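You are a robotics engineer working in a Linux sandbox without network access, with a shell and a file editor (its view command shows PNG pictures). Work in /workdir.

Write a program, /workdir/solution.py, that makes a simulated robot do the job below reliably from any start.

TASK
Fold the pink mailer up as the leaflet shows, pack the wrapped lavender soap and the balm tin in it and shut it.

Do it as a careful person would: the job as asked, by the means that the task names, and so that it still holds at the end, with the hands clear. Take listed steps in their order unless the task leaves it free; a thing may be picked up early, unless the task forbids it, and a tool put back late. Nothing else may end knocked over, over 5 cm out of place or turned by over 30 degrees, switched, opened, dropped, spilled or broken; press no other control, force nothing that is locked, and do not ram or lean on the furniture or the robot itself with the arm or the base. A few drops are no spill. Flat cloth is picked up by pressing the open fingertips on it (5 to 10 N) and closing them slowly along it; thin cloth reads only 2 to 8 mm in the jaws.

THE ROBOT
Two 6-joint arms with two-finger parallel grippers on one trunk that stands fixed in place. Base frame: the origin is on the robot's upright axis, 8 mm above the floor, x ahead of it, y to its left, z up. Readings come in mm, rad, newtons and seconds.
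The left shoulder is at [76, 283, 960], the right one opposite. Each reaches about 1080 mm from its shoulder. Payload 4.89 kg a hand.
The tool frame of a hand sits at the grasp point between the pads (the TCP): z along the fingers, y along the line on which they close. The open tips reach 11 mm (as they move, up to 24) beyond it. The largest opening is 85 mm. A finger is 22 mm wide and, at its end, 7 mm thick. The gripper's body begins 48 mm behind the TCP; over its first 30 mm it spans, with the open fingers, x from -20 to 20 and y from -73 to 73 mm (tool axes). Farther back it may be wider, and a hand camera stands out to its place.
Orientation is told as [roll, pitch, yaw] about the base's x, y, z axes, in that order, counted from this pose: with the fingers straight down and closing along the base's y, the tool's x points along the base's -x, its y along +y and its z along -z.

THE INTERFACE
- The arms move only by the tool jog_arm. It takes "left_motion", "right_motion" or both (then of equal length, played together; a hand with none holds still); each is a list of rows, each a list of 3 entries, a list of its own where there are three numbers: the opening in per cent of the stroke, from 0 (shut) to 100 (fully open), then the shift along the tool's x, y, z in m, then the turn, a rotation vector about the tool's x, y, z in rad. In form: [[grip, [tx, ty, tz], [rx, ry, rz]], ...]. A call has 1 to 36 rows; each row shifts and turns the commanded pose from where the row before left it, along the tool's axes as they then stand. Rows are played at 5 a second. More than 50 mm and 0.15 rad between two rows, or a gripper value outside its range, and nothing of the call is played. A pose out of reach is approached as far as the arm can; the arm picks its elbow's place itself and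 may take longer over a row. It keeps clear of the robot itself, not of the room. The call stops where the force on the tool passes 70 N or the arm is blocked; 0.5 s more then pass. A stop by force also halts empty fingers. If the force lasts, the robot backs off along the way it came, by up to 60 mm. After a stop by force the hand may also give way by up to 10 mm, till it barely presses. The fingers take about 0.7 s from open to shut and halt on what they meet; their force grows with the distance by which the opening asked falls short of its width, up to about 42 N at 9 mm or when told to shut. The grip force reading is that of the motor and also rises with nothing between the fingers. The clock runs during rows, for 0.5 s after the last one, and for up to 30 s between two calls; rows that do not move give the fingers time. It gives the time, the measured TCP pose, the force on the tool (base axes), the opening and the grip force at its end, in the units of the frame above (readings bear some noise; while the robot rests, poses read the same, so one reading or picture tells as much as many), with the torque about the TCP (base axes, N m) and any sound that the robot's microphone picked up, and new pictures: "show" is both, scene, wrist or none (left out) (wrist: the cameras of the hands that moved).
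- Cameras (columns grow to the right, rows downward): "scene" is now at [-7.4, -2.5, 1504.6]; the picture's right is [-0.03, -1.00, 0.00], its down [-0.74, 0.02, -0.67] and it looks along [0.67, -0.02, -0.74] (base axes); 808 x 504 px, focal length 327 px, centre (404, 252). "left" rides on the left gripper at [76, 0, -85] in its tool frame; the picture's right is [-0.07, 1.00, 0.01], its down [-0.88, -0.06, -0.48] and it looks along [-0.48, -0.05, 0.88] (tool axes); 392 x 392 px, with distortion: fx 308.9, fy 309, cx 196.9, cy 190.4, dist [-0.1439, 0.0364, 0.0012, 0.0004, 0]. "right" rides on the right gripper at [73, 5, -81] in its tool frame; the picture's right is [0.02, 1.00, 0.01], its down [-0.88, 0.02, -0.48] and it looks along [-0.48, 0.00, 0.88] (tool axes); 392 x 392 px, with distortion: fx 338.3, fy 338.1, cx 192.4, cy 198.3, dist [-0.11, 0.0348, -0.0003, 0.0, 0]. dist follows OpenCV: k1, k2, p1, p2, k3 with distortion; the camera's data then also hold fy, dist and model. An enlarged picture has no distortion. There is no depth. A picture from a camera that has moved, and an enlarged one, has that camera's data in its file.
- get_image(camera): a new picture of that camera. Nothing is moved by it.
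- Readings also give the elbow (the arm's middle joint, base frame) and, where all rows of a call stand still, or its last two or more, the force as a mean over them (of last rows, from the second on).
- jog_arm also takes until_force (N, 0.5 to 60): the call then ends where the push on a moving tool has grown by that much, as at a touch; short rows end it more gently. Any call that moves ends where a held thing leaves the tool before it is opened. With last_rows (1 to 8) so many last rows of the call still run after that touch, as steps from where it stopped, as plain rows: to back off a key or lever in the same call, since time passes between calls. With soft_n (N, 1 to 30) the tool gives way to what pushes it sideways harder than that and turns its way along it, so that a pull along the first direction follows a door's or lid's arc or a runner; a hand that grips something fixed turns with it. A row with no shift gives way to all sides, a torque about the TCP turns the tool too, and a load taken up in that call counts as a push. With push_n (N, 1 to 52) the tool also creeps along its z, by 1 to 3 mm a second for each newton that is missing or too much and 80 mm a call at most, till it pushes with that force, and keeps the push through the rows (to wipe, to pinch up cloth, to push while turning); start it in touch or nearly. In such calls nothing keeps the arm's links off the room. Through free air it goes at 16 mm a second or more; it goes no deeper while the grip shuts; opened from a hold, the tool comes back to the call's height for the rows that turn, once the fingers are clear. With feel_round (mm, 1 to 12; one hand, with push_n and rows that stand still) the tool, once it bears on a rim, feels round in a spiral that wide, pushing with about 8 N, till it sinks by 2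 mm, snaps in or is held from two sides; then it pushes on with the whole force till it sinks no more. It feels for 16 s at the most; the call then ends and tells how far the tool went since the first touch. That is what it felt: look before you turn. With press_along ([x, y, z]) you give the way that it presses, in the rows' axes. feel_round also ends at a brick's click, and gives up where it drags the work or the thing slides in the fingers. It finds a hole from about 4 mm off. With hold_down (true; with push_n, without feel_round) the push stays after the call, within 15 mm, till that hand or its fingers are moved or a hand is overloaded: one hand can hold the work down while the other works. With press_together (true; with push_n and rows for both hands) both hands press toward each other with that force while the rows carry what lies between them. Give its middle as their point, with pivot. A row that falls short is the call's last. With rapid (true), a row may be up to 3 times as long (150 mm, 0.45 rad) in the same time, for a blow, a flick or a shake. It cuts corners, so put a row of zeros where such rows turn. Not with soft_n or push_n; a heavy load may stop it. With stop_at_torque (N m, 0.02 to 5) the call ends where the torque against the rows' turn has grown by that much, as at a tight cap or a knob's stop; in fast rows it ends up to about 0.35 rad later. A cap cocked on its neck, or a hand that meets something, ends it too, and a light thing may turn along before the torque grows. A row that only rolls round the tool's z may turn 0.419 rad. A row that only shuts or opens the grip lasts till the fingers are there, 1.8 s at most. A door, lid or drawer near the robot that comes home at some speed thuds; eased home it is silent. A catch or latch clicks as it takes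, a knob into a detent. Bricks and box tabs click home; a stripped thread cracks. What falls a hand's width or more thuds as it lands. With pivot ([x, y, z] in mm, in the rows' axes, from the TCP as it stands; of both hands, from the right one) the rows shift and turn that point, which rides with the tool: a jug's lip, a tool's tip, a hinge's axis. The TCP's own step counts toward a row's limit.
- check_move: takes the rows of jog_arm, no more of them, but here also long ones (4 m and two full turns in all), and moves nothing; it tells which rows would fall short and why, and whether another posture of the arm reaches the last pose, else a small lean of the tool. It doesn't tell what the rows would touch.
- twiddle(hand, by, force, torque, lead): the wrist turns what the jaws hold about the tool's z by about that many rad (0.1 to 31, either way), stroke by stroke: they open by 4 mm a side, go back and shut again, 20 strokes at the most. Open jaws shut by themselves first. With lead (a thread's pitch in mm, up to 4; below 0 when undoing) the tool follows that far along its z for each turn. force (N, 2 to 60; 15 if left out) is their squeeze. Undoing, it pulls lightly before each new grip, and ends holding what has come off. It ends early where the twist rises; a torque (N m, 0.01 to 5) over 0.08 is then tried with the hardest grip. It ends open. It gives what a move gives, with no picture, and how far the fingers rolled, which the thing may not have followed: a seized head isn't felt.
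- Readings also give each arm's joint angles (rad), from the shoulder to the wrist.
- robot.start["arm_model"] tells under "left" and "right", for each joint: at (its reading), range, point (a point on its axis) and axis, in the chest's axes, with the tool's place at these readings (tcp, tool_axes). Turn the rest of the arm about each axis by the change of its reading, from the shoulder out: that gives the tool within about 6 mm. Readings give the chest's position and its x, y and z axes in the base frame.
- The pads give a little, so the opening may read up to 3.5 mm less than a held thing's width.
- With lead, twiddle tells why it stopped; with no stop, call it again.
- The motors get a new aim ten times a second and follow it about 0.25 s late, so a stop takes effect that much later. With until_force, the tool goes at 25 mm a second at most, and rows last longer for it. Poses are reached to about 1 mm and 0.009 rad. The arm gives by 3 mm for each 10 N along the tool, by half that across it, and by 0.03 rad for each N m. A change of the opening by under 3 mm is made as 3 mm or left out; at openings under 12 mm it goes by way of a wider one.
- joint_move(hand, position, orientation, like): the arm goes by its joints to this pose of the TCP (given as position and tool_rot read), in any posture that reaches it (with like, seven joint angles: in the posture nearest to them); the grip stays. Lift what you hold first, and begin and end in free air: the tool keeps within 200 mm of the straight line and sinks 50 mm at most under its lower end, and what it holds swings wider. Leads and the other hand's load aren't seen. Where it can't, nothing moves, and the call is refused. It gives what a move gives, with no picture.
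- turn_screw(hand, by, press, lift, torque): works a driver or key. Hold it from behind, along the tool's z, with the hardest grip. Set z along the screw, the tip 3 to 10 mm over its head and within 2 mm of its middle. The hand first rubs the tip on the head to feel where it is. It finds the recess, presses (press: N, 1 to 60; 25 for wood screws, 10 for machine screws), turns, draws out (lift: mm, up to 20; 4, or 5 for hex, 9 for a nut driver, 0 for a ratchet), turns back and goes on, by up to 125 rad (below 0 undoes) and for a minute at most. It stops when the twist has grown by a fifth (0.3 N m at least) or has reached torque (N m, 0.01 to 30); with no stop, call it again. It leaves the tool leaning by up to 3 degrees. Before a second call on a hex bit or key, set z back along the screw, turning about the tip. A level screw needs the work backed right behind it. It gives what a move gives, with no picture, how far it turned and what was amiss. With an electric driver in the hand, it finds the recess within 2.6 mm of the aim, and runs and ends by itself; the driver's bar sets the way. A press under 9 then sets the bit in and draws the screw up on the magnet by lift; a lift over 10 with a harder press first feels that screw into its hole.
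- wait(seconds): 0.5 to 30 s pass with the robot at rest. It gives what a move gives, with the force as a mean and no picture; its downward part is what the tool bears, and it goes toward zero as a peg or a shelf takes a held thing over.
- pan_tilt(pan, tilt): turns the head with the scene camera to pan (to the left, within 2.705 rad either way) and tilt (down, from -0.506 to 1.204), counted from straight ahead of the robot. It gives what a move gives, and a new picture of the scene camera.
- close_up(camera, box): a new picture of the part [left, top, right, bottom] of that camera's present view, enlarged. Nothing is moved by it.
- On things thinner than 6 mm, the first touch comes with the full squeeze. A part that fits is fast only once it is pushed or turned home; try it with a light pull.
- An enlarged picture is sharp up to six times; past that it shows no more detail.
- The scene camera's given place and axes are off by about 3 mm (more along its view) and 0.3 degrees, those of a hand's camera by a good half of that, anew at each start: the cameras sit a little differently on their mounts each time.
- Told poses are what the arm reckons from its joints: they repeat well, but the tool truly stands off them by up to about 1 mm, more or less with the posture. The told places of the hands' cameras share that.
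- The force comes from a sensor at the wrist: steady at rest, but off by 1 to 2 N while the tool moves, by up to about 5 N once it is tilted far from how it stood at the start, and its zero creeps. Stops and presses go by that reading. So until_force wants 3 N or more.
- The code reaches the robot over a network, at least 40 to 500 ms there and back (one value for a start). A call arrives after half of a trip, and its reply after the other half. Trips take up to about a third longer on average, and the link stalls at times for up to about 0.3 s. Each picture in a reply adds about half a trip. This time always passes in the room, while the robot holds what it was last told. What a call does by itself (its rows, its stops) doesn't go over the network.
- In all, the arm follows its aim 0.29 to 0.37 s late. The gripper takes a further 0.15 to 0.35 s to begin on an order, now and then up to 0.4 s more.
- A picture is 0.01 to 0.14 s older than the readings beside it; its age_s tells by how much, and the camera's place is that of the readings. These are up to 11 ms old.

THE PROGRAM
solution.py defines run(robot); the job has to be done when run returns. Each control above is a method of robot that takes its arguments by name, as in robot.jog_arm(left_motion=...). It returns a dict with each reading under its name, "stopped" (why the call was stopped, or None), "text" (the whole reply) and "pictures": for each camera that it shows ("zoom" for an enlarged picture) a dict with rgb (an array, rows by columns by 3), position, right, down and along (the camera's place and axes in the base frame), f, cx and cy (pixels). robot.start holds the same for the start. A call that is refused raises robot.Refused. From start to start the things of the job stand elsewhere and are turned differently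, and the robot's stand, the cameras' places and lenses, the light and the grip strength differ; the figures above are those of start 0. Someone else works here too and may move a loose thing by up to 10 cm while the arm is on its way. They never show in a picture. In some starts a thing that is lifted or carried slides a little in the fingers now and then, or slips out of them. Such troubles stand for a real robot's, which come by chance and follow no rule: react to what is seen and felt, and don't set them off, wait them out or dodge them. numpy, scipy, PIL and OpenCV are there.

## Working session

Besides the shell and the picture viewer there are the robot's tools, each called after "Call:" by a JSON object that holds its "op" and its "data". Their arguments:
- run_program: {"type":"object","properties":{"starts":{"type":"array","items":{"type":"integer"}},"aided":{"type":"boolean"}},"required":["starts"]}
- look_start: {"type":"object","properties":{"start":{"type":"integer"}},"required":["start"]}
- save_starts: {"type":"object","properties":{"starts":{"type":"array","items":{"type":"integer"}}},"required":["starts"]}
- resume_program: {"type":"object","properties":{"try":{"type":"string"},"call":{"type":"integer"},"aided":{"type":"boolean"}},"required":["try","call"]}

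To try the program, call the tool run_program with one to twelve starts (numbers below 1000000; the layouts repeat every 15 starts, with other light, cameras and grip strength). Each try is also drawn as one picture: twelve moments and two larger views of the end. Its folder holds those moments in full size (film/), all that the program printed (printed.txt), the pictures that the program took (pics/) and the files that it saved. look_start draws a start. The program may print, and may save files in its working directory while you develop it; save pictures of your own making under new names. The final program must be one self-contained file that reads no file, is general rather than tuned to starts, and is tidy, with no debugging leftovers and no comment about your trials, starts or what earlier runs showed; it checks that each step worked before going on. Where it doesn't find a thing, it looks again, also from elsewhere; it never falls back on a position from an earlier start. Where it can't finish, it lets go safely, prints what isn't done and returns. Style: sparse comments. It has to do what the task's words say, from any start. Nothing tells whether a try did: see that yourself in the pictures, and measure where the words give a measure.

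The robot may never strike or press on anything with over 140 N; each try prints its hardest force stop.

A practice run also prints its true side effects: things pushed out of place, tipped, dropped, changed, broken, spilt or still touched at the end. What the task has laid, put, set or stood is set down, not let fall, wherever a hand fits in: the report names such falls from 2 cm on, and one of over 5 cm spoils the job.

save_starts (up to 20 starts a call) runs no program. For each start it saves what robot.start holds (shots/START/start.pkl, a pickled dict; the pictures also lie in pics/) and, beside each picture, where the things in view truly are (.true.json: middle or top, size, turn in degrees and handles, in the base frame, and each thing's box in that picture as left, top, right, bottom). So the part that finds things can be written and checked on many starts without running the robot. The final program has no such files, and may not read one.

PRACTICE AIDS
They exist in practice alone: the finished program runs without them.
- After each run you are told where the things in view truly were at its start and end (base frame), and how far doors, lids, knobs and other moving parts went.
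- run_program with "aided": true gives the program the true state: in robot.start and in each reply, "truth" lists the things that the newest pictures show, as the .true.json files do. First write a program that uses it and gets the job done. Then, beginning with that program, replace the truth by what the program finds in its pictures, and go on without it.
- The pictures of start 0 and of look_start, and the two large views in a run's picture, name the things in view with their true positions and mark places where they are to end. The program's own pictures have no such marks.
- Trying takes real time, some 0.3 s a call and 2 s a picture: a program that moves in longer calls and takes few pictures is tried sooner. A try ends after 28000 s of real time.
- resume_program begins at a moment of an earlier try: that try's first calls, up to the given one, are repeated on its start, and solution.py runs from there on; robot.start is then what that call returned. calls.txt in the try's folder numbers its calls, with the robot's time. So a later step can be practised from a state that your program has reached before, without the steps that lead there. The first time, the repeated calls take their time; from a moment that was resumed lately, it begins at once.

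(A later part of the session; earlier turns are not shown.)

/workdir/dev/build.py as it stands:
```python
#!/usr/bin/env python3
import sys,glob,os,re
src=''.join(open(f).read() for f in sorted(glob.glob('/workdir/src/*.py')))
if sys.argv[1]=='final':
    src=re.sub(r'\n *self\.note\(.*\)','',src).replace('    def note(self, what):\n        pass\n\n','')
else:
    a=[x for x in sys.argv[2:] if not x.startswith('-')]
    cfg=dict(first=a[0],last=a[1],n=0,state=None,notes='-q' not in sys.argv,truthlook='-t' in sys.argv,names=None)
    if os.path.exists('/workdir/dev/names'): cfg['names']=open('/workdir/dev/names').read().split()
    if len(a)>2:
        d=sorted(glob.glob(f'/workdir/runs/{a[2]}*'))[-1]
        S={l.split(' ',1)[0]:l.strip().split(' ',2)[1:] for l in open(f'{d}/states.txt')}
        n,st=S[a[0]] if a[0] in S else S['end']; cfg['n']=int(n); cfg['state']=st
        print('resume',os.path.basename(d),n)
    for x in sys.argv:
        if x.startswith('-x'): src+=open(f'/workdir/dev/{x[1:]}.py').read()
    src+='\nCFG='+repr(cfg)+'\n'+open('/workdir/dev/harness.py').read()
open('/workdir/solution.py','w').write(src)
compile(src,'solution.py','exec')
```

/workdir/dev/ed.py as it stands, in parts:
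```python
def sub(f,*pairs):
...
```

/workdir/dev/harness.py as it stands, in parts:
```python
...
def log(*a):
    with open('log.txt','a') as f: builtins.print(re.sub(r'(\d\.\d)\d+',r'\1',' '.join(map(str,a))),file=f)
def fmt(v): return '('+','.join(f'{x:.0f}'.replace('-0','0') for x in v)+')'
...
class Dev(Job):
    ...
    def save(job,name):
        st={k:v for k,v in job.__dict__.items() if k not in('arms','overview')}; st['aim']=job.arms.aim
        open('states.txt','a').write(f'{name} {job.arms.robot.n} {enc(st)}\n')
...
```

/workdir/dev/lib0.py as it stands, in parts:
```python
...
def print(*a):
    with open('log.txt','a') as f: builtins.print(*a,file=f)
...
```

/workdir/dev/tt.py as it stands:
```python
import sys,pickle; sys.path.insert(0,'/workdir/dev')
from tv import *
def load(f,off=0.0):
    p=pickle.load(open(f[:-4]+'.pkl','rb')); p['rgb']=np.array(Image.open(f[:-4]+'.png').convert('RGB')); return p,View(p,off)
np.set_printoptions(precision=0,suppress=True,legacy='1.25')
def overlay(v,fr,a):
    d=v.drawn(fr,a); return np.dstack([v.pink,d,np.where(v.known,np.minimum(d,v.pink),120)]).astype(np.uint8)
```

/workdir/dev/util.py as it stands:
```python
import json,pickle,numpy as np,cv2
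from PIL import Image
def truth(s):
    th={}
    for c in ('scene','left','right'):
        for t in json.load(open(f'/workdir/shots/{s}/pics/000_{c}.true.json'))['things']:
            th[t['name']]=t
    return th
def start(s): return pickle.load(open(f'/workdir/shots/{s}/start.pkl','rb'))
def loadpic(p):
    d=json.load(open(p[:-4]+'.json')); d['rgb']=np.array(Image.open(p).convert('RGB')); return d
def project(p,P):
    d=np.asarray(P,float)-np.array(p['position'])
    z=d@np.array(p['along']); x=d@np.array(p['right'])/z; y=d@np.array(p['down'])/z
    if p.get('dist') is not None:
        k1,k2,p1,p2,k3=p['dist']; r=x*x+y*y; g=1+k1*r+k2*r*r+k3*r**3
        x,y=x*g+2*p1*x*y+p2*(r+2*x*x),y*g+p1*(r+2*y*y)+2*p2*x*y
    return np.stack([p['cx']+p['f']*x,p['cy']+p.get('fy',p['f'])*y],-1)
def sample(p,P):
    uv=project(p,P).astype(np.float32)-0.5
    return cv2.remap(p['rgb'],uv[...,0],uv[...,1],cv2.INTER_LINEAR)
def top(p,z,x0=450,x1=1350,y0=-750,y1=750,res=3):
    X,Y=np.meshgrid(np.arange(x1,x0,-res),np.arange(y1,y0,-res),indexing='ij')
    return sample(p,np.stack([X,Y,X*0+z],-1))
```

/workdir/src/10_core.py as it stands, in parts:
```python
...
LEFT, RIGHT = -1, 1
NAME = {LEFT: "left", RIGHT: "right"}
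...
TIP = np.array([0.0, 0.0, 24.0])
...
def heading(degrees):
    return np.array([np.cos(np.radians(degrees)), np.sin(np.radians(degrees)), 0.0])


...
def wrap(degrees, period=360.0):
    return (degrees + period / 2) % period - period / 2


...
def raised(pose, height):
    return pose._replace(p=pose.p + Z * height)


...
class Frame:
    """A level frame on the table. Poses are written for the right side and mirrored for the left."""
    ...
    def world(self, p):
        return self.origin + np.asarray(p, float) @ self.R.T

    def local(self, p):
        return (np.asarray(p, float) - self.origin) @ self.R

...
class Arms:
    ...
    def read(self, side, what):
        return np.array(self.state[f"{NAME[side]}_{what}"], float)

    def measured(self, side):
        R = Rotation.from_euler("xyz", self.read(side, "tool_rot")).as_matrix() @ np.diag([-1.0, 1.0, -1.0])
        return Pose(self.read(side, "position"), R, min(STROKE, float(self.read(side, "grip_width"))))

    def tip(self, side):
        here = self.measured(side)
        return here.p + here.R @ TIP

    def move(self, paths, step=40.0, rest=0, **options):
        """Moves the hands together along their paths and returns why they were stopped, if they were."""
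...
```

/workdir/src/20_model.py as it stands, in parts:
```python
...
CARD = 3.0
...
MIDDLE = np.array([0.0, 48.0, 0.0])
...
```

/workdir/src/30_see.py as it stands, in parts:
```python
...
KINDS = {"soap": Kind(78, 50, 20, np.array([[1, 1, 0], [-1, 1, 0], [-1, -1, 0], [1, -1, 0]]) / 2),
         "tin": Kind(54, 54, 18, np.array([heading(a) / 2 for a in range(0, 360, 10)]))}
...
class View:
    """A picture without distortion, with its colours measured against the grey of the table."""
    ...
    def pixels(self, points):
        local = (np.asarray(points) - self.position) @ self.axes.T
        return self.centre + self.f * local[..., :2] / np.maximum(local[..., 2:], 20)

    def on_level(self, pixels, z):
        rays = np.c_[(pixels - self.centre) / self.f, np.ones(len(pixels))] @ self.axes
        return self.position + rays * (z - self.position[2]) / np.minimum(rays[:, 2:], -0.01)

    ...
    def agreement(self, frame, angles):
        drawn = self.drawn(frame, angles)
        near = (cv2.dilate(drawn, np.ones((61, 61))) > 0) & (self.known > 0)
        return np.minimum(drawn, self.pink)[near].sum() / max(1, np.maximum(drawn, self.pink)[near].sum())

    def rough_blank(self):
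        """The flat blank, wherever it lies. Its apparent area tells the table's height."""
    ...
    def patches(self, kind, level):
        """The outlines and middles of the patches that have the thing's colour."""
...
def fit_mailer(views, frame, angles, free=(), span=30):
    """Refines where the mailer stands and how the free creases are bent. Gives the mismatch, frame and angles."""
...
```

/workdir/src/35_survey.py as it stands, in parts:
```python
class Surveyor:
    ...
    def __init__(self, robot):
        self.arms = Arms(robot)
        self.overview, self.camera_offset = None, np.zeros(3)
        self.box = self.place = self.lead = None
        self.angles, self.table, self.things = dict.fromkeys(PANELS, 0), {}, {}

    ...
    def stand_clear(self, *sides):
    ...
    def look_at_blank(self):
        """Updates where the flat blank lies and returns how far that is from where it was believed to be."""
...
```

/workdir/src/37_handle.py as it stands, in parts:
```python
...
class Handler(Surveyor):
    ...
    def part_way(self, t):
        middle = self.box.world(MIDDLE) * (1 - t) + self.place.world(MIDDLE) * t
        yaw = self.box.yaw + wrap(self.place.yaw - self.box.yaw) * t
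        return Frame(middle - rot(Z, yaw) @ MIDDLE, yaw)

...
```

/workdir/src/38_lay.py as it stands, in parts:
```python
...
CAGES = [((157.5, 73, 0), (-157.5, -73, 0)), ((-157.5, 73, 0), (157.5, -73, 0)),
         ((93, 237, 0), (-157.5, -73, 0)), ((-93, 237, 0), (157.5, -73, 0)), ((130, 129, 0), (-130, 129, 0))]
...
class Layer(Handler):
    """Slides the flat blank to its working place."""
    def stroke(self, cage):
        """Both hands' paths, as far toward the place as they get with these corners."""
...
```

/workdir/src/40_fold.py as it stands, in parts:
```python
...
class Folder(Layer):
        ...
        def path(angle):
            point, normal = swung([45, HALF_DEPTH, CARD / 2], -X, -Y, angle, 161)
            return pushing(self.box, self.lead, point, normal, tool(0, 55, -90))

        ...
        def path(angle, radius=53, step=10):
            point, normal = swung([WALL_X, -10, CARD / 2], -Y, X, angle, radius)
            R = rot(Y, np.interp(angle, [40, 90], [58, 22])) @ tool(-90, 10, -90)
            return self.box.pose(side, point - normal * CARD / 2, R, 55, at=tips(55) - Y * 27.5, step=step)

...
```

View /workdir/runs/057_start222/pics/249_zoom.png

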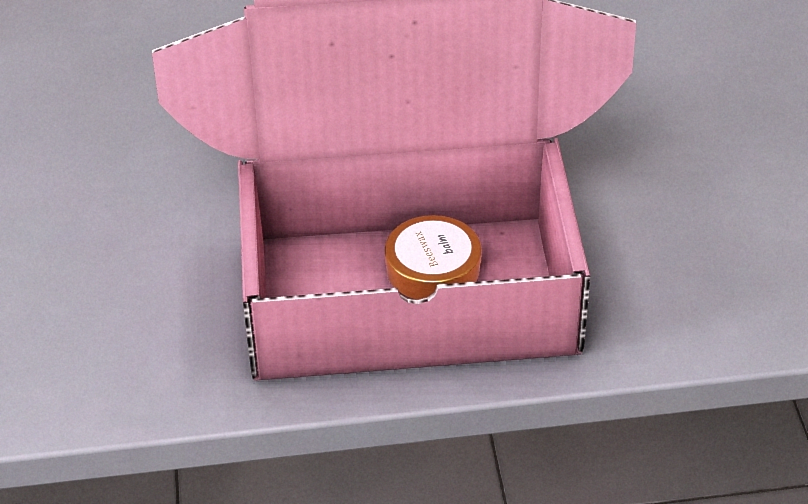

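```bash
cd /workdir && cat dev/tv.py | head -30; cat dev/sheet.py; cat runs/057_start222/pics/249_zoom.json
```

```text
import sys,glob,time; sys.path.insert(0,'/workdir/dev')
import util
from PIL import Image
for f in sorted(glob.glob('/workdir/src/*.py'))[:3]: exec(open(f).read())
def up(p,box,k):
    l,t,r,b=box; return dict(p,rgb=cv2.resize(p['rgb'][t:b,l:r],None,fx=k,fy=k,interpolation=cv2.INTER_CUBIC),f=p['f']*k,cx=(p['cx']-l)*k,cy=(p['cy']-t)*k)
if __name__=='__main__':
  for s in range(55):
    p=util.start(s)['pictures']['scene']; T=util.truth(s); m=T['pink mailer']; t0=time.time()
    v=View(p); f=v.rough_blank(); e=f.origin-m['centre']+[0,0,1.5]; a=v.agreement(f,{})
    out=f"{s} {e.round().astype(int)} {wrap(f.yaw-m['yaw']):.1f} a={a:.2f} {time.time()-t0:.1f}s"; bad=a<.85 or np.abs(e).max()>16
    v=View(up(p,(120,100,700,420),3))
    for k,n in(('soap','wrapped lavender soap'),('tin','balm tin')):
        r=v.things(k,m['foot_top_z'][0]); d=[np.linalg.norm(t.centre[:2]-T[n]['centre'][:2]) if n in T else -1 for e,t in r]
        out+=f" | {k} "+' '.join(f"{e:.1f}:{x:.0f}" for (e,t),x in zip(r,d)); bad|=len(r)!=1 or d[0]>20
    if bad or s<3: print(out)
import sys,glob,numpy as np,cv2,os
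from PIL import Image
d=sys.argv[1]
if d=='last': d=sorted(glob.glob('/workdir/runs/*'))[-1]
elif not os.path.isdir(d): d=sorted(glob.glob(f'/workdir/runs/{d}*'))[-1]
pat=sys.argv[2] if len(sys.argv)>2 else 's[0-9]*'
fs=sorted(glob.glob(f'{d}/{pat}.png')+glob.glob(f'{d}/{pat}.jpg'))
if len(sys.argv)>3: fs=eval('fs['+sys.argv[3]+']')
cols=1 if len(fs)==1 else 2 if len(fs)<=4 else 3 if len(fs)<=12 else 4
w={1:808,2:640,3:480,4:380}[cols]; h=w*504//808
W=np.zeros((h*-(-len(fs)//cols),w*cols,3),np.uint8)
for i,f in enumerate(fs):
    im=Image.open(f).convert('RGB'); k=min(w/im.width,h/im.height); im=np.array(im.resize((int(im.width*k),int(im.height*k)),Image.LANCZOS))
    cv2.putText(im,os.path.basename(f)[:-4],(4,16),0,.55,(255,255,0),1)
    W[i//cols*h:i//cols*h+im.shape[0],i%cols*w:i%cols*w+im.shape[1]]=im
Image.fromarray(W).save('/tmp/s.png')
{"position": [-4.1, -12.8, 1512.0], "right": [-0.1544, -0.988, 0.0], "down": [-0.6732, 0.1052, -0.7319], "along": [0.7232, -0.113, -0.6814], "f": 1806.1, "cx": 445.0, "cy": 205.2, "age_s": 0.033}
```

```bash
cd /workdir && cat > /tmp/a.py <<'E'
import sys; sys.path.insert(0,'/workdir/dev')
from tt import *
p=util.loadpic('/workdir/runs/057_start222/pics/249_zoom.png'); v=View(p)
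for n,(x,y) in dict(rimtop=(433,218),rimleft=(390,247),rimright=(476,248),front=(430,277),side=(415,290),floor=(330,260),wall=(330,200),corner=(275,215),lid=(400,80),label=(455,240),table=(100,200)).items():
    print(n,p['rgb'][y,x],'red %.2f blue %.2f light %.2f'%(v.red[y,x],v.blue[y,x],v.light[y,x]))
E
python3 /tmp/a.py; ls runs | tr '\n' ' '; for r in 045_start9 055_start8; do ls runs/$r | grep scene.png | tr '\n' ' '; done; cat shots/12/pics/000_scene.true.json | head -60
```

```text
rimtop [159  78  42] red 0.59 blue -0.55 light -0.05
rimleft [165  85  42] red 0.60 blue -0.72 light -0.01
rimright [169  88  44] red 0.58 blue -0.71 light 0.01
front [167  90  45] red 0.53 blue -0.68 light 0.00
side [154  74  39] red 0.66 blue -0.65 light -0.07
floor [195 123 150] red 0.40 blue 0.12 light 0.17
wall [165  97 116] red 0.47 blue 0.12 light -0.01
corner [91 48 58] red 0.57 blue 0.14 light -0.57
lid [217 144 169] red 0.36 blue 0.09 light 0.26
label [254 241 250] red 0.01 blue -0.02 light 0.42
table [174 167 181] red 0.00 blue 0.01 light 0.08
002_start0 003_start13 004_start13 005_start13 006_start13 007_start13 008_start13 009_start13 010_start13 011_start13 014_start13 015_start13 016_start13 017_start13 018_start13 019_start13 020_start13 021_start13 022_start13 023_start13 024_start13 025_start13 026_start13 027_start13 028_start13 029_start13 030_start13 031_start0 032_start106 032_start121 032_start16 032_start31 032_start46 032_start61 032_start76 032_start91 033_start0 034_start0 035_start0 036_start0 037_start0 038_start0 039_start0 040_start0 041_start0 042_start0 043_start0 044_start0 045_start10 045_start12 045_start14 045_start9 046_start12 047_start12 048_start14 049_start1 049_start2 049_start3 049_start4 049_start5 050_start2 051_start2 052_start4 053_start2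 054_start4 055_start11 055_start13 055_start6 055_start7 055_start8 056_start8 057_start210 057_start212 057_start219 057_start220 057_start222 057_start224 s004_scene.png s016_scene.png s030_scene.png s031_scene.png s032_scene.png s033_scene.png s034_scene.png s035_scene.png s036_scene.png s052_scene.png s053_scene.png s054_scene.png s055_scene.png s056_scene.png s057_scene.png s058_scene.png s063_scene.png s067_scene.png s073_scene.png s075_scene.png s078_scene.png s095_scene.png s117_scene.png s140_scene.png s163_scene.png s186_scene.png s207_scene.png s229_scene.png s250_scene.png s270_scene.png s271_scene.png s297_scene.png s298_scene.png s313_scene.png s327_scene.png s342_scene.png s349_scene.png s360_scene.png s004_scene.png s016_scene.png s028_scene.png s029_scene.png s030_scene.png s031_scene.png s032_scene.png s033_scene.png s038_scene.png s042_scene.png s064_scene.png s090_scene.png s113_scene.png s136_scene.png s169_scene.png s202_scene.png s223_scene.png s224_scene.png s252_scene.png s253_scene.png s268_scene.png s282_scene.png s298_scene.png s314_scene.png {"time_s": 0.0, "things": [{"name": "pink mailer", "centre": [781.0, -121.0, 740.0], "size": [186.0, 113.0, 3.0], "yaw": -112.0, "tilt": 0, "foot_top_z": [739.0, 742.0], "box": [443, 313, 509, 357]}, {"name": "wrapped lavender soap", "centre": [1040.0, 276.0, 749.0], "size": [72.0, 46.0, 20.0], "yaw": -90.0, "tilt": 0, "foot_top_z": [739.0, 759.0], "box": [364, 270, 383, 281]}, {"name": "pink mailer inside", "top": [785.0, -123.0, 742.0], "size": [142.0, 86.0], "yaw": -112.0}, {"name": "balm tin", "centre": [904.0, -405.0, 748.0], "size": [58.0, 58.0, 18.0], "yaw": 15.0, "tilt": 0, "foot_top_z": [739.0, 757.0], "box": [549, 307, 567, 321]}, {"name": "pink mailer right front ear", "centre": [658.0, -196.0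, 740.0], "handles": [[655.0, -216.0, 740.0]], "moves": "turns", "axis": [-0.93, 0.37, 0.0], "pivot": [666.0, -172.0, 740.0], "now": -0.0, "shut_open": [90.0, 0.0], "box": [494, 357, 516, 375]}, {"name": "pink mailer right inner wall", "centre": [710.0, -302.0, 740.0], "handles": [[701.0, -324.0, 740.0]], "moves": "turns", "axis": [-0.93, 0.37, 0.0], "pivot": [721.0, -273.0, 740.0], "now": 0.0, "shut_open": [90.0, 0.0], "box": [524, 341, 552, 374]}, {"name": "pink mailer right wall top", "centre": [722.0, -270.0, 740.0], "moves": "turns", "axis": [-0.93, 0.37, 0.0], "pivot": [724.0, -267.0, 740.0], "now": 0.0, "shut_open": [90.0, 0.0], "box": [522, 340, 531, 366]}, {"name": "pink mailer right outer wall", "centre": [735.0, -238.0, 740.0], "moves": "turns", "axis": [-0.93, 0.37, 0.0], "pivot": [747.0, -208.0, 740.0], "now": -0.0, "shut_open": [90.0, 0.0], "box": [500, 332, 530, 366]}, {"name": "pink mailer front wall", "centre": [700.0, -89.0, 740.0], "moves": "turns", "axis": [0.37, 0.93, 0.0], "pivot": [729.0, -101.0, 740.0], "now": 0.0, "shut_open": [90.0, 0.0], "box": [436, 335, 499, 372]}]}
```

```bash
cd /workdir && cat > dev/colours.py <<'E'
import sys; sys.path.insert(0,'/workdir/dev')
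from tt import *
for d in sorted(glob.glob('/workdir/runs/04[459]*')+glob.glob('/workdir/runs/055*')):
    res={}
    for f in sorted(glob.glob(d+'/s*_*.pkl')):
        T=pickle.load(open(f,'rb'))['truth']; cam=f[:-4].split('_')[-1]; cam='scene' if cam=='scene' else 'hand'
        for k,n in(('soap','wrapped lavender soap'),('tin','balm tin')):
            if n not in T: continue
            t=T[n]; m=T.get('pink mailer'); inside=bool(m) and np.linalg.norm(np.array(t['centre'])-m['centre'])<70
            key=(k,'tray' if inside else 'table',cam)
            if key in res or (inside and cam=='hand'): continue
            p,v=load(f)
            if k=='tin': pts=np.array([heading(a)*t['size'][0]*0.44 for a in range(-80,80,10)])+t['centre']+Z*t['size'][2]/2
            else: pts=Frame(t['centre'],t['yaw']).world([[a*t['size'][0]*.42,b*t['size'][1]*.35,t['size'][2]/2] for a in(-1,1) for b in np.linspace(-1,1,7)]); pts=pts[pts[:,0]>t['centre'][0]] if inside else pts
            uv=v.pixels(pts).astype(int); h,w=v.red.shape
            if (uv<0).any() or (uv>=[w,h]).any(): continue
            res[key]='%.2f/%.2f'%(np.median(v.red[uv[:,1],uv[:,0]]),np.percentile(v.blue[uv[:,1],uv[:,0]],25 if k=='tin' else 60))
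    print(d[-11:],' '.join(f"{k[0][0]}{k[1][:2]}{k[2][0]}={res[k]}" for k in sorted(res)))
E
python3 dev/colours.py
```

```text
/044_start0 stah=0.25/0.43 stas=0.14/0.26 strs=0.35/0.54 ttah=0.17/-0.60 ttrs=0.45/-0.57
045_start10 stah=0.03/-0.08 stas=0.20/0.39 strs=0.03/-0.06 ttah=-0.00/-0.04 ttas=0.02/-0.17 ttrs=0.02/-0.14
045_start12 stah=0.07/-0.06 stas=0.20/0.40 strs=0.05/0.01 ttah=0.06/-0.07 ttas=-0.00/-0.22 ttrs=0.03/-0.25
045_start14 stah=0.01/-0.03 stas=0.19/0.39 strs=0.05/-0.01 ttah=0.05/-0.16 ttas=0.03/-0.15 ttrs=0.04/-0.19
/045_start9 stah=0.06/-0.02 stas=0.19/0.38 strs=0.04/-0.03 ttah=0.20/-0.47 ttas=0.03/-0.09 ttrs=0.04/-0.12
/049_start1 stah=0.07/-0.07 stas=0.00/0.04 strs=0.48/0.11 ttah=0.12/-0.24 ttas=-0.00/-0.01 ttrs=0.50/0.09
/049_start2 stah=0.25/0.46 stas=0.06/0.06 strs=0.48/0.14 ttah=0.19/-0.45 ttas=-0.00/-0.01 ttrs=0.49/0.12
/049_start3 stah=0.06/-0.10 stas=0.19/0.54 strs=0.08/-0.00 ttah=0.07/-0.14 ttas=0.05/-0.14 ttrs=0.08/-0.15
/049_start4 stah=0.05/-0.06 stas=0.19/0.38 strs=0.04/-0.03 ttah=0.04/-0.05 ttas=0.03/-0.14 ttrs=0.04/-0.04
/049_start5 stah=0.09/0.19 stas=0.28/0.45 strs=0.29/0.40 ttah=0.07/-0.15 ttas=0.02/-0.19 ttrs=0.08/-0.59
055_start11 stah=0.08/-0.16 stas=0.25/0.39 strs=0.33/0.47 ttah=0.09/-0.22 ttas=0.05/-0.31 ttrs=0.12/-0.92
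055_start13 stah=0.24/0.41 stas=0.24/0.40 strs=0.32/0.45 ttah=0.20/-0.73 ttas=0.08/-0.26 ttrs=0.13/-0.79
/055_start6 stah=0.10/-0.09 stas=0.13/0.26 strs=0.30/0.48 ttah=0.09/-0.06 ttas=0.08/-0.27 ttrs=0.44/-0.54
/055_start7 stah=0.22/0.39 stas=0.18/0.32 strs=0.04/-0.03 ttah=0.07/-0.13 ttas=0.01/-0.18 ttrs=0.02/-0.17
/055_start8 stah=0.05/0.14 stas=0.24/0.42 strs=0.06/0.00 ttah=0.02/-0.04 ttas=0.02/-0.10 ttrs=0.04/-0.08
```

```bash
cd /workdir && ls runs/057_start222/pics | grep png | tr '\n' ' '; python3 dev/sheet.py runs/057_start222/pics '0[3-4]*_zoom' ':9'
```

```text
000_left.png 000_right.png 000_scene.png 002_scene.png 003_scene.png 004_zoom.png 015_zoom.png 016_zoom.png 019_zoom.png 034_zoom.png 035_zoom.png 036_zoom.png 037_zoom.png 038_zoom.png 039_zoom.png 045_zoom.png 051_zoom.png 076_zoom.png 077_zoom.png 078_zoom.png 108_zoom.png 109_zoom.png 110_zoom.png 134_zoom.png 135_zoom.png 136_zoom.png 158_zoom.png 159_zoom.png 160_zoom.png 196_zoom.png 197_zoom.png 198_zoom.png 228_zoom.png 229_zoom.png 230_zoom.png 233_zoom.png 235_zoom.png 238_zoom.png 241_zoom.png 249_zoom.png 251_zoom.png 252_zoom.png 253_zoom.png 255_zoom.png 259_zoom.png 262_zoom.png 265_zoom.png 
```

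```bash
cd /workdir && cat > dev/colours.py <<'E'
import sys; sys.path.insert(0,'/workdir/dev')
from tt import *
rows=[]
for d in sorted(glob.glob('/workdir/runs/04[459]*')+glob.glob('/workdir/runs/055*')):
    res={}; crops={}
    for f in sorted(glob.glob(d+'/s*_*.pkl')):
        q=pickle.load(open(f,'rb')); T=q['truth']; cam=f[:-4].split('_')[-1]; cam='scene' if cam=='scene' else 'hand'
        for k,n in(('soap','wrapped lavender soap'),('tin','balm tin')):
            if n not in T: continue
            t=T[n]; m=T.get('pink mailer'); inside=bool(m) and np.linalg.norm(np.array(t['centre'])-m['centre'])<70
            key=(k,'tray' if inside else 'table',cam)
            if key in res or (inside and cam=='hand') or (cam=='scene' and q['f']<1400): continue
            p,v=load(f)
            c=v.pixels(np.array(t['centre'])).astype(int); h,w=v.red.shape; r=int(55*v.f/((t['centre']-v.position)@v.axes[2]))
            if (c-r<0).any() or (c+r>=[w,h]).any(): continue
            s=np.s_[c[1]-r:c[1]+r,c[0]-r:c[0]+r]; R,B=v.red[s],v.blue[s]
            lim=np.percentile(B,3 if k=='tin' else 97); m=(B/lim>0.65)
            res[key]='%.2f/%.2f'%(np.median(R[m]),np.median(B[m])); crops[key]=cv2.resize(p['rgb'][s],(96,96))
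    print(d[-11:],' '.join(f"{k[0][0]}{k[1][:2]}{k[2][0]}={res[k]}" for k in sorted(res)))
    rows.append(np.vstack([crops.get((k,a,b),np.zeros((96,96,3),np.uint8)) for k in('tin','soap') for a,b in(('table','scene'),('table','hand'),('tray','scene'))]))
Image.fromarray(np.hstack(rows)).save('/tmp/s2.png')
E
python3 dev/colours.py
```

```text
/044_start0 stah=0.24/0.40 strs=0.33/0.51 ttah=0.22/-0.72 ttrs=0.58/-1.00
045_start10 stah=0.01/0.03 stas=0.20/0.39 strs=0.26/0.39 ttah=0.00/-0.04 ttas=0.20/-0.82 ttrs=0.50/-0.75
045_start12 stah=0.27/0.35 stas=0.23/0.41 strs=0.32/0.50 ttah=0.06/-0.07 ttas=0.23/-0.97 ttrs=0.56/-0.99
045_start14 stah=0.20/0.36 stas=0.21/0.37 strs=0.26/0.40 ttah=0.16/-0.51 ttas=0.21/-0.81 ttrs=0.51/-0.73
/045_start9 stah=0.26/0.42 stas=0.20/0.39 strs=0.26/0.44 ttah=0.22/-0.51 ttas=0.25/-0.72 ttrs=0.55/-0.56
/049_start1 stah=0.05/-0.07 stas=0.24/0.41 strs=0.31/0.48 ttah=0.19/-0.48 ttas=0.26/-0.89 ttrs=0.58/-0.77
/049_start2 stah=0.23/0.43 stas=0.25/0.42 strs=0.31/0.48 ttah=0.22/-0.49 ttas=0.27/-0.91 ttrs=0.62/-0.75
/049_start3 stah=0.08/0.06 stas=0.24/0.43 strs=0.32/0.49 ttah=0.26/-0.82 ttas=0.27/-0.88 ttrs=0.61/-0.76
/049_start4 stah=0.10/0.04 stas=0.23/0.38 strs=0.30/0.42 ttah=0.02/-0.08 ttas=0.18/-0.88 ttrs=0.48/-0.88
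/049_start5 stah=0.28/0.44 stas=0.29/0.46 strs=0.35/0.50 ttah=0.21/-0.71 ttas=0.25/-1.18 ttrs=0.63/-1.17
055_start11 stah=0.07/-0.17 stas=0.26/0.38 strs=0.32/0.45 ttah=0.08/-0.22 ttas=0.20/-1.06 ttrs=0.52/-1.18
055_start13 stah=0.23/0.38 stas=0.25/0.41 strs=0.31/0.44 ttah=0.18/-0.61 ttas=0.22/-0.89 ttrs=0.52/-0.93
/055_start6 stah=0.24/0.34 stas=0.23/0.40 strs=0.29/0.46 ttah=0.09/-0.06 ttas=0.24/-0.86 ttrs=0.55/-0.80
/055_start7 stah=0.20/0.36 stas=0.23/0.38 strs=0.29/0.43 ttah=0.06/-0.16 ttas=0.20/-0.89 ttrs=0.54/-0.88
/055_start8 stah=0.24/0.42 stas=0.24/0.42 strs=0.32/0.46 ttah=-0.04/-0.01 ttas=0.22/-1.03 ttrs=0.58/-0.99
```

View /tmp/s2.png

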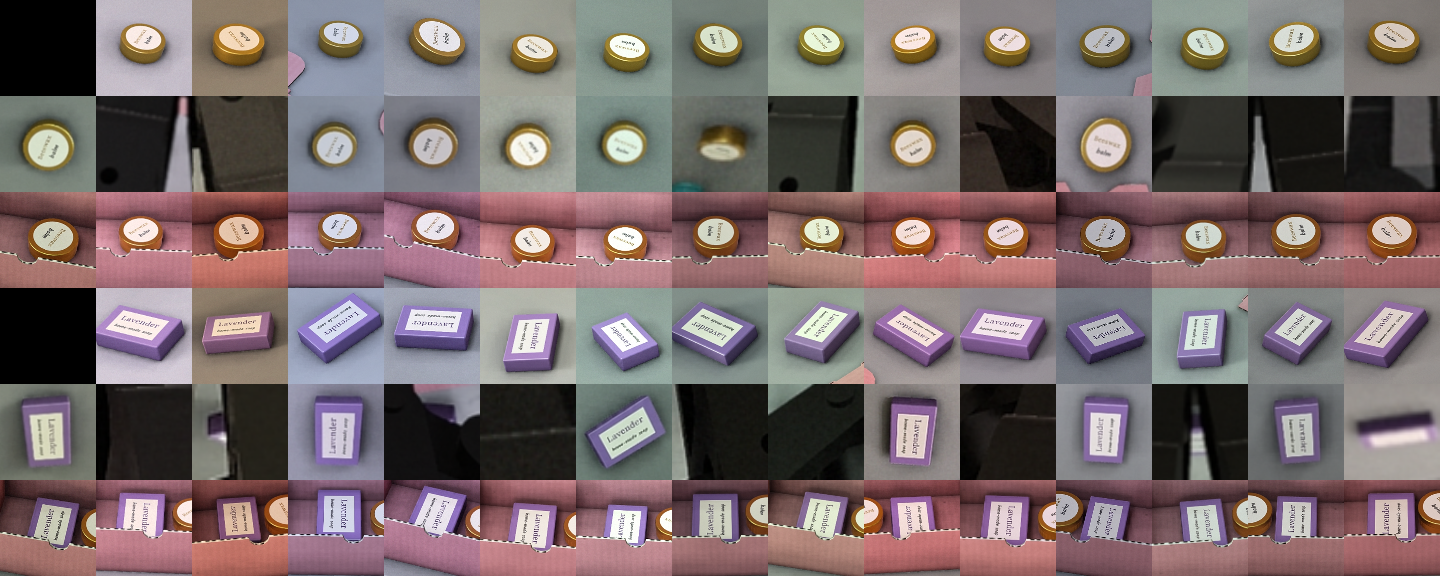

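```bash
cd /workdir && cat dev/ed.py && python3 - <<'E'
import sys; sys.path.insert(0,'dev')
from ed import sub
sub('30','''    def patches(self, kind, level):
        """The outlines and middles of the patches that have the thing's colour."""''','''    def patches(self, kind, level, glow=0.0):
        """The outlines and middles of the patches that have the thing's colour. The tin mirrors the tray's glow."""''',
 '(self.red < -0.7 * self.blue)','(self.red < glow - 0.7 * self.blue)')
sub('50','view.patches(kind, self.box.origin[2]):','view.patches(kind, self.box.origin[2], glow=0.5):')
E
cat > dev/traytest.py <<'E'
import sys; sys.path.insert(0,'/workdir/dev')
from tt import *
for d in sorted(glob.glob('/workdir/runs/04[459]*')+glob.glob('/workdir/runs/05[56]*')):
    S=[l.strip().split(' ',2) for l in open(d+'/states.txt')]; N={s[0]:int(s[1]) for s in S}
    if 'wallL' not in N and 'pack' not in N: continue
    st=eval(S[-1][2]); out=[]
    for f in sorted(glob.glob(d+'/s*_scene.pkl')):
        n=int(f.split('/')[-1][1:4])
        if not N.get('wallR',0)<n<N.get('tuck',999): continue
        p,v=load(f,st['camera_offset']); T=p['truth']; m=T['pink mailer']; box=Frame(np.array(m['centre'])-[0,0,1.5],m['yaw'])
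        for k,name in(('soap','wrapped lavender soap'),('tin','balm tin')):
            got=None
            for rim,_ in v.patches(k,box.origin[2],0.5):
                top=box.local(v.on_level(rim,box.origin[2]+CARD+KINDS[k].height)); x,y=(top[:,0].min()+top[:,0].max())/2,top[:,1].max()-24
                if abs(x)<190 and -60<y<70 and np.ptp(top,axis=0).max()>30: got=np.array([x,y]); break
            t=box.local(T[name]['centre'])[:2]+[0,T[name]['size'][0]/2-24] if name in T else np.array([999,999]); there=abs(t[0])<190 and -60<t[1]<70
            if there and got is None: out.append(f'{n}{k[0]}MISS')
            elif got is not None and not there: out.append(f'{n}{k[0]}FALSE{got}')
            elif there: out.append(f'{k[0]}{np.linalg.norm(got-t):.0f}')
    print(d[-11:],*out)
E
python3 dev/traytest.py
```

```text
def sub(f,*pairs):
    import glob
    f,=glob.glob('/workdir/src/'+f+'*'); s=open(f).read()
    for a,b in zip(pairs[::2],pairs[1::2]):
        if isinstance(a,tuple):
            i=s.index(a[0]); j=s.index(a[1],i) if a[1] else len(s); s=s[:i]+b+s[j:]
        else:
            assert s.count(a)==1,(f,a,s.count(a)); s=s.replace(a,b)
    open(f,'w').write(s)
/044_start0 t1 t1 s1 t1 s1 t1 s1 t1 s1 t1
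045_start10 t2 t2 s4 t3 s4 t2 s4 t3 s4 t2
045_start12 t2 t3 s2 t2 s2 t3 s2 t3 s2 t3
045_start14 t1 t1 s1 t1 s1 t1 s2 t1 s2 t2
/045_start9 t2 t2 s2 t2 s2 t2 s2 t2 s2 t1
/049_start1 t0 t0 s2 t1 s2 t1 s2 t1 s2 t1
/049_start2 t1 t1 s2 t1 s2 t1 s1 t1 s1 t1
/049_start3 t3 t3 s3 t2 s2 t2 s2 t2 s2 t3
/049_start4 t5 t5 s4 t5 s4 t5 s4 t5 s4 t4
/049_start5 t1 t1 s2 t1 s2 t2 s2 t1 s3 t1
055_start11 t4 t4 s3 t3 s3 t4 s3 t3 s4 t5
055_start13 t2 t2 s1 t2 s1 t2 s1 t2 s1 t1
/055_start6 t2 t2 s0 t2 s1 t2 s0 t2 s0 t2
/055_start7 t3 t3 s1 t3 s1 t3 s1 t2 s1 t2
/055_start8 t1 t2 s2 t1 s3 t1 s3 t1 s2 t1
/056_start8 t3 t3 t3 t3 t1 t2 t2 t1 s6 t2 s5 t2 t2 t2 t2 345tMISS s2 t2 s2 t3 s2 t2 s2 t2
```

```bash
cd /workdir && cat > /tmp/b.py <<'E'
import sys; sys.path.insert(0,'/workdir/dev')
from tt import *
for n in '020 076 082 087 094 099 104 109 114 119'.split():
    v=View(util.loadpic(f'/workdir/runs/057_start220/pics/{n}_zoom.png')); f=v.rough_blank()
    if n=='020': z=f.origin[2]
    f=fit_mailer([v],Frame([*f.origin[:2],z],f.yaw),{})[1]
    print(n,f.origin,round(wrap(f.yaw),1),f.world(MIDDLE),round(v.agreement(f,{}),2))
E
python3 /tmp/b.py; sed -n 68,122p runs/057_start220/calls.txt | cut -c1-150; grep -n -A12 '=lay' runs/045_start10/log.txt; grep place runs/045_start10/log.txt
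```

```text
020 [869.  -0. 741.] 91.5 [821.  -1. 741.] 0.98
076 [817.  34. 741.] 144.0 [789.  -5. 741.] 0.98
082 [790.  25. 741.] 161.5 [775. -20. 741.] 0.98
087 [774.   3. 741.] 176.0 [770. -45. 741.] 0.98
094 [721.  20. 741.] -142.5 [750. -18. 741.] 0.98
099 [701.  -2. 741.] -125.7 [740. -30. 741.] 0.98
104 [699. -14. 741.] -121.5 [739. -39. 741.] 0.98
109 [701. -19. 741.] -119.0 [743. -43. 741.] 0.98
114 [702. -19. 741.] -118.7 [744. -42. 741.] 0.98
119 [765.   4. 741.] -92.7 [813.   2. 741.] 0.98
68 172.6 s jog_arm
69 178.1 s jog_arm
70 178.4 s close_up
71 186.8 s jog_arm
72 189.8 s jog_arm
73 194.9 s jog_arm
74 195.3 s close_up
75 203.7 s jog_arm
76 206.4 s jog_arm
77 211.6 s jog_arm
78 211.9 s close_up
79 220.3 s jog_arm
80 223.0 s jog_arm
81 228.1 s jog_arm
82 228.5 s close_up
83 236.9 s jog_arm
84 239.6 s jog_arm
85 244.8 s jog_arm
86 245.2 s close_up
87 253.6 s jog_arm
88 256.4 s jog_arm
89 261.5 s jog_arm
90 261.9 s close_up
91 264.1 s jog_arm
13:=lay 55
14-  59 blank:  | m(1,0,1)y-0 
15-  63 blank:  | m(2,-1,1)y-1 
16-  67 blank:  | m(0,-2,1)y0 
17-=front 68
18-  72 vee: l(-34,111,5)F(1,-5,23)g26.9 r(45,13,159)F(0,-1,0)g0.0 | m(1,42,55)y0 bw=74 fw=5
19-  74 vee: l(-34,111,5)F(1,-5,23)g26.9 r(45,-102,-30)F(-1,1,1)g0.0 | m(0,10,32)y0 bw=33 fw=1
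20-  78 flat: l(-70,29,3)F(-3,-7,27)g85.0 r(45,-102,-30)F(-1,0,1)g0.0 | m(0,1,0)y0 
21-  84 pressed: l(-70,30,3)F(0,1,23)g85.0 r(45,-7,19)F(4,1,39)g0.0
22-  88 pressed: l(-70,30,3)F(0,0,24)g85.0 r(45,-8,19)F(2,3,28)g0.0
23-  95 look [94, 87, 79][206, 248]: f=94 b=31 lfe=-44 rfe=-44 | B~30 m(1,-3,1)y-0 fw=95 lfe=-44 rfe=-44
24-=back 96
25-  103 pressed: l(-186,1,6)F(1,-4,27)g85.0 r(31,13,25)F(5,-4,54)g0.0
  26 place [779.9  -0.1 734.8] -90.0
```

```bash
cd /workdir && cat src/20_model.py && cat > /tmp/c.py <<'E'
import sys,glob
for f in sorted(glob.glob('/workdir/src/*.py')): exec(open(f).read())
np.set_printoptions(precision=0,suppress=True,legacy='1.25')
j=Layer.__new__(Layer); j.table={-1:741,1:741}; j.place=Frame([775,0,741],-90)
for o,y in [((869,0),91.5),((817,34),144),((790,25),161.5),((774,3),176),((721,20),-142.5),((701,-2),-125.7),((699,-14),-121.5),((701,-19),-119),((702,-19),-118.7)]:
    j.box=Frame([*o,741],y); L=[len(j.stroke(c)[LEFT]) for c in CAGES]; f=j.part_way((max(L)-1)/20)
    print(o,y,L,'->',f.origin,round(wrap(f.yaw)))
E
python3 /tmp/c.py
```

```text
# The mailer in its own frame: x to its right, y toward the lid, z up from the table (mm).
CARD = 3.0
HALF_DEPTH = 56.5
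HEIGHT = 63.0
WALL_X = 93.4
EAR_X = 90.0
WING_X = 82.2
LID_Z = 64.9
LID = 109.3
MIDDLE = np.array([0.0, 48.0, 0.0])

# A panel turns against its parent about the line from its last corner to its first.
Panel = namedtuple("Panel", "parent corners cut")


def both_halves(right):
    return right + [(-x, y) for x, y in reversed(right)]


def cut_pattern():
    panels = {
        "floor": Panel(None, both_halves([(WALL_X, HALF_DEPTH), (WALL_X, -HALF_DEPTH)])[::-1], False),
        "front": Panel("floor", both_halves([(90, -56.5), (90, -118.6), (10, -118.6), (6, -109)])[::-1], True),
        "back": Panel(None, both_halves([(90, 56.5), (90, 119.9)]), False),
        "lid": Panel("back", both_halves([(82.2, 119.9), (82.2, 229.2)]), False),
        "tuck": Panel("lid", both_halves([(78, 229.2), (78, 265), (71.5, 279), (58, 285.5)]), True)}
    for side in NAME:
        for name, parent, corners, cut in (
                ("front ear", "front", [(90, -116.5), (118, -115.5), (142.5, -101.5), (142.5, -60), (90, -60)], True),
                ("back ear", "back", [(90, 60), (142.5, 60), (142.5, 101.5), (118, 115.5), (90, 116.5)], True),
                ("wing", "lid", [(82.2, 122), (95, 125), (108, 134), (122, 149), (137, 169), (137, 203.5),
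                                 (82.2, 222)], True),
                ("outer", "floor", [(93.4, -58), (156.4, -58), (156.4, 58), (93.4, 58)], False),
                ("top", ("outer", side), [(156.4, -54), (163.1, -54), (163.1, 54), (156.4, 54)], False),
                ("inner", ("top", side), [(163.1, -54), (225.7, -51), (225.7, 51), (163.1, 54)], False)):
            panels[name, side] = Panel(parent, [(side * x, y) for x, y in corners][::side], cut)
    return {name: panel._replace(corners=np.array([(x, y, CARD / 2) for x, y in panel.corners]))
            for name, panel in panels.items()}


PANELS = cut_pattern()
BLANK_AREA = sum(cv2.contourArea(panel.corners[:, :2].astype(np.float32)) for panel in PANELS.values())


def folded(angles):
    """Each panel's corners and inward normal, with the creases at these angles."""
    placed = {None: (np.eye(3), np.zeros(3))}
    for name, (parent, corners, cut) in PANELS.items():
        R, t = placed[parent]
        if angles.get(name):
            turn = rot(corners[0] - corners[-1], angles[name])
            R, t = R @ turn, t + R @ (corners[0] - turn @ corners[0])
        placed[name] = R, t
        yield corners @ R.T + t, R[:, 2], cut


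def clearance(frame, point):
    """How far a point lies outside the flat blank."""
    x, y, _ = frame.local(point)
    return -max(cv2.pointPolygonTest(panel.corners[:, :2].astype(np.float32), (x, y), True)
                for panel in PANELS.values())
(869, 0) 91.5 [2, 8, 1, 13, 5] -> [807.  45. 741.] -161
(817, 34) 144 [0, 5, 0, 10, 0] -> [787.  42. 741.] -159
(790, 25) 161.5 [0, 2, 0, 8, 0] -> [776.  32. 741.] -161
(774, 3) 176 [0, 0, 18, 6, 0] -> [769.   5. 741.] -104
(721, 20) -142.5 [21, 0, 17, 0, 0] -> [775.   0. 741.] -90
(701, -2) -125.7 [21, 0, 16, 0, 21] -> [775.   0. 741.] -90
(699, -14) -121.5 [21, 21, 16, 0, 21] -> [775.   0. 741.] -90
(701, -19) -119 [21, 21, 15, 0, 21] -> [775.   0. 741.] -90
(702, -19) -118.7 [21, 21, 15, 0, 21] -> [775.   0. 741.] -90
```

```bash
cd /workdir && cat > dev/x2.py <<'E'

def _lay(self):
    for _ in range(3):
        paths = max(map(self.stroke, CAGES), key=lambda paths: len(paths[LEFT]))
        def show(t): log('   ',t,*[f"{NAME[s][0]}{fmt(self.arms.tip(s)[:2])} z={self.arms.tip(s)[2]-self.table[s]:.2f} aim={(self.arms.aim[s].p+self.arms.aim[s].R@TIP)[2]-self.table[s]:.2f} F={self.arms.read(s,'contact_force')[2]:.1f} g={self.arms.measured(s).grip:.1f}" for s in NAME])
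        show('park')
        self.arms.move({side: [raised(path[0], 235)._replace(step=48), raised(path[0], 15)._replace(step=48), path[0]._replace(step=5)] for side, path in paths.items()},rest=3); show('down')
        self.arms.move({side: path[:len(path)//2] for side, path in paths.items()},rest=3); show('mid')
        self.arms.move({side: path[len(path)//2:] for side, path in paths.items()},rest=3); show('end')
        for k in range(3):
            self.arms.move({side: raised(path[-1],-1.5*(k+1)) for side, path in paths.items()},rest=3); show('press')
        self.arms.move({side: raised(path[-1],15) for side, path in paths.items()},step=5)
        self.box = self.part_way((len(paths[LEFT]) - 1) / 20); log('   planned',self.box.origin,self.box.yaw)
        self.stand_clear()
        self.look_at_blank(); log('   got',self.box.origin,self.box.yaw, self.arms.robot.truth['pink mailer']['foot_top_z'])
Layer.lay_out=_lay
E
python3 dev/build.py dev survey lay -q -x2
```

```text
(no output)
```

Call:
{"op": "run_program", "data": {"starts": [220], "aided": true}}

```text
start 220: the program ran to its end; ended at 190 s after 84 calls; force stops 0; side effects: none; picture: runs/058_start220/film.png
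truly, at the start (base frame, mm): pink mailer middle [874.0, -4.0, 736.0], turned 91.0 degrees; wrapped lavender soap middle [951.0, 375.0, 746.0], turned -110.0 degrees; pink mailer inside top [870.0, -4.0, 738.0], turned 91.0 degrees; balm tin middle [801.0, -282.0, 744.0], turned -33.0 degrees; pink mailer left lid wing middle [702.0, -113.0, 736.0], turned to 0.0 degrees (shut 90.0, open 0.0); pink mailer left back ear middle [790.0, -121.0, 736.0], turned to 0.0 degrees (shut 90.0, open 0.0); pink mailer left inner wall middle [878.0, -198.0, 736.0], turned to 0.0 degrees (shut 90.0, open 0.0); pink mailer left wall top middle [878.0, -164.0, 736.0], turned to 0.0 degrees (shut 90.0, open 0.0); pink mailer left outer wall middle [877.0, -129.0, 736.0], turned to -0.0 degrees (shut 90.0, open 0.0); pink mailer tuck flap middle [617.0, -10.0, 736.0], turned to -0.0 degrees (shut 90.0, open 0.0); pink mailer lid middle [699.0, -8.0, 736.0], turned to -0.0 degrees (shut 90.0, open 0.0); pink mailer back wall middle [785.0, -6.0, 736.0], turned to -0.0 degrees (shut 90.0, open 0.0); pink mailer left front ear middle [963.0, -117.0, 736.0], turned to -0.0 degrees (shut 90.0, open 0.0)
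truly, at the end (base frame, mm): pink mailer middle [774.0, 2.0, 737.0], turned -94.0 degrees; wrapped lavender soap middle [951.0, 375.0, 746.0], turned -110.0 degrees; pink mailer inside top [778.0, 1.0, 738.0], turned -94.0 degrees; balm tin middle [1012.0, -290.0, 744.0], turned -36.0 degrees
truly, parts that move: pink mailer left lid wing turns from 90 (shut) to 0 (open) degrees: 0 at the start, 0 to 0.3 on the way, 0.3 at the end; pink mailer left back ear turns from 90 (shut) to 0 (open) degrees: 0 at the start, 0 to 0.3 on the way, 0.3 at the end; pink mailer left inner wall turns from 90 (shut) to 0 (open) degrees: 0 at the start, 0 to 0 on the way, 0 at the end; pink mailer left wall top turns from 90 (shut) to 0 (open) degrees: 0 at the start, 0 to 0 on the way, 0 at the end; pink mailer left outer wall turns from 90 (shut) to 0 (open) degrees: -0 at the start, -0 to 0.3 on the way, 0 at the end; pink mailer tuck flap turns from 90 (shut) to 0 (open) degrees: -0 at the start, -0 to -0 on the way, 0 at the end; pink mailer lid turns from 90 (shut) to 0 (open) degrees: -0 at the start, -0 to 0.4 on the way, -0 at the end; pink mailer back wall turns from 90 (shut) to 0 (open) degrees: -0 at the start, -0.5 to -0 on the way, 0 at the end
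```

```bash
cd /workdir && cat $(ls -d runs/* | tail -1)/log.txt | cut -c1-200 | grep -v 'soap\|tin'
```

```text
=survey 0
  16 blank:  | m(-3,2,0)y-0 
  16 hands [-2.5 -4.5  0. ] [-2.9 -2.9  0. ] {-1: 734.5, 1: 735.0}
  26 place [779.7   0.1 734.8] -89.9
=room 27
  44 slid -0.6
=lay 56
    park l(400,560) z=245.8 aim=246.2 F=0.8 g=0.0 r(401,-560) z=246.1 aim=245.7 F=-0.5 g=56.0
    down l(943,155) z=1.2 aim=1.2 F=1.0 g=8.0 r(639,-103) z=0.5 aim=0.5 F=0.1 g=7.3
    mid l(794,192) z=0.6 aim=0.5 F=1.1 g=8.0 r(764,-205) z=0.7 aim=0.5 F=-0.5 g=7.3
    end l(638,58) z=0.6 aim=0.5 F=1.1 g=8.0 r(979,-149) z=3.0 aim=2.7 F=0.4 g=7.3
    press l(638,59) z=-0.4 aim=-1.0 F=1.7 g=8.0 r(978,-149) z=2.1 aim=1.2 F=2.2 g=7.3
    press l(638,59) z=-1.9 aim=-2.5 F=1.9 g=8.0 r(978,-149) z=2.1 aim=-0.3 F=4.5 g=7.3
    press l(638,58) z=-3.2 aim=-4.0 F=2.4 g=8.4 r(978,-149) z=2.1 aim=-1.8 F=5.7 g=7.3
   planned [811.4  43.2 734.8] 198.5
  65 blank:  | m(-2,0,1)y0 
   got [807.4  31.7 734.8] 182.5 [735.0, 739.0]
    park l(401,561) z=246.4 aim=246.2 F=1.3 g=8.0 r(400,-559) z=245.7 aim=245.7 F=-0.4 g=7.3
    down l(962,112) z=3.0 aim=2.9 F=0.5 g=8.0 r(726,-209) z=0.9 aim=0.5 F=0.5 g=7.3
    mid l(881,178) z=3.0 aim=0.5 F=5.2 g=8.0 r(843,-219) z=1.0 aim=0.5 F=-0.4 g=7.3
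    end l(754,184) z=3.3 aim=0.5 F=6.9 g=8.0 r(980,-146) z=4.1 aim=3.5 F=1.9 g=7.3
    press l(754,184) z=3.2 aim=-1.0 F=8.9 g=8.0 r(980,-146) z=4.0 aim=2.0 F=3.6 g=7.3
    press l(754,184) z=3.2 aim=-2.5 F=10.9 g=8.0 r(980,-146) z=3.8 aim=0.5 F=5.1 g=7.3
    press l(754,184) z=3.1 aim=-4.0 F=14.8 g=8.4 r(980,-146) z=3.7 aim=-1.0 F=8.0 g=7.3
   planned [778.3  11.2 734.8] 252.5
  74 blank:  | m(0,1,1)y-0 
   got [787.3  39.2 734.8] 243.0 [735.0, 738.0]
    park l(401,561) z=246.1 aim=246.2 F=0.3 g=8.0 r(399,-558) z=245.4 aim=245.4 F=-0.2 g=7.3
    down l(794,213) z=0.8 aim=0.5 F=0.5 g=8.0 r(783,-136) z=1.4 aim=0.5 F=-0.1 g=7.3
    mid l(751,192) z=0.9 aim=0.5 F=0.6 g=8.0 r(816,-151) z=1.5 aim=0.5 F=-0.3 g=7.3
    end l(704,153) z=2.5 aim=0.5 F=5.4 g=8.4 r(858,-159) z=1.6 aim=0.5 F=-0.6 g=7.3
    press l(704,154) z=2.5 aim=-1.0 F=6.8 g=8.4 r(858,-159) z=0.5 aim=-1.0 F=1.8 g=7.3
    press l(704,153) z=2.1 aim=-2.5 F=9.3 g=8.8 r(858,-159) z=0.5 aim=-2.5 F=4.0 g=7.3
    press l(704,152) z=1.9 aim=-4.0 F=11.8 g=8.8 r(858,-159) z=0.4 aim=-4.0 F=5.4 g=7.3
   planned [779.7   0.1 734.8] 270.0
  83 blank:  | m(-1,1,1)y0 
   got [772.7   1.2 734.8] 265.8 [735.0, 738.0]
== done t=190 real=150
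```

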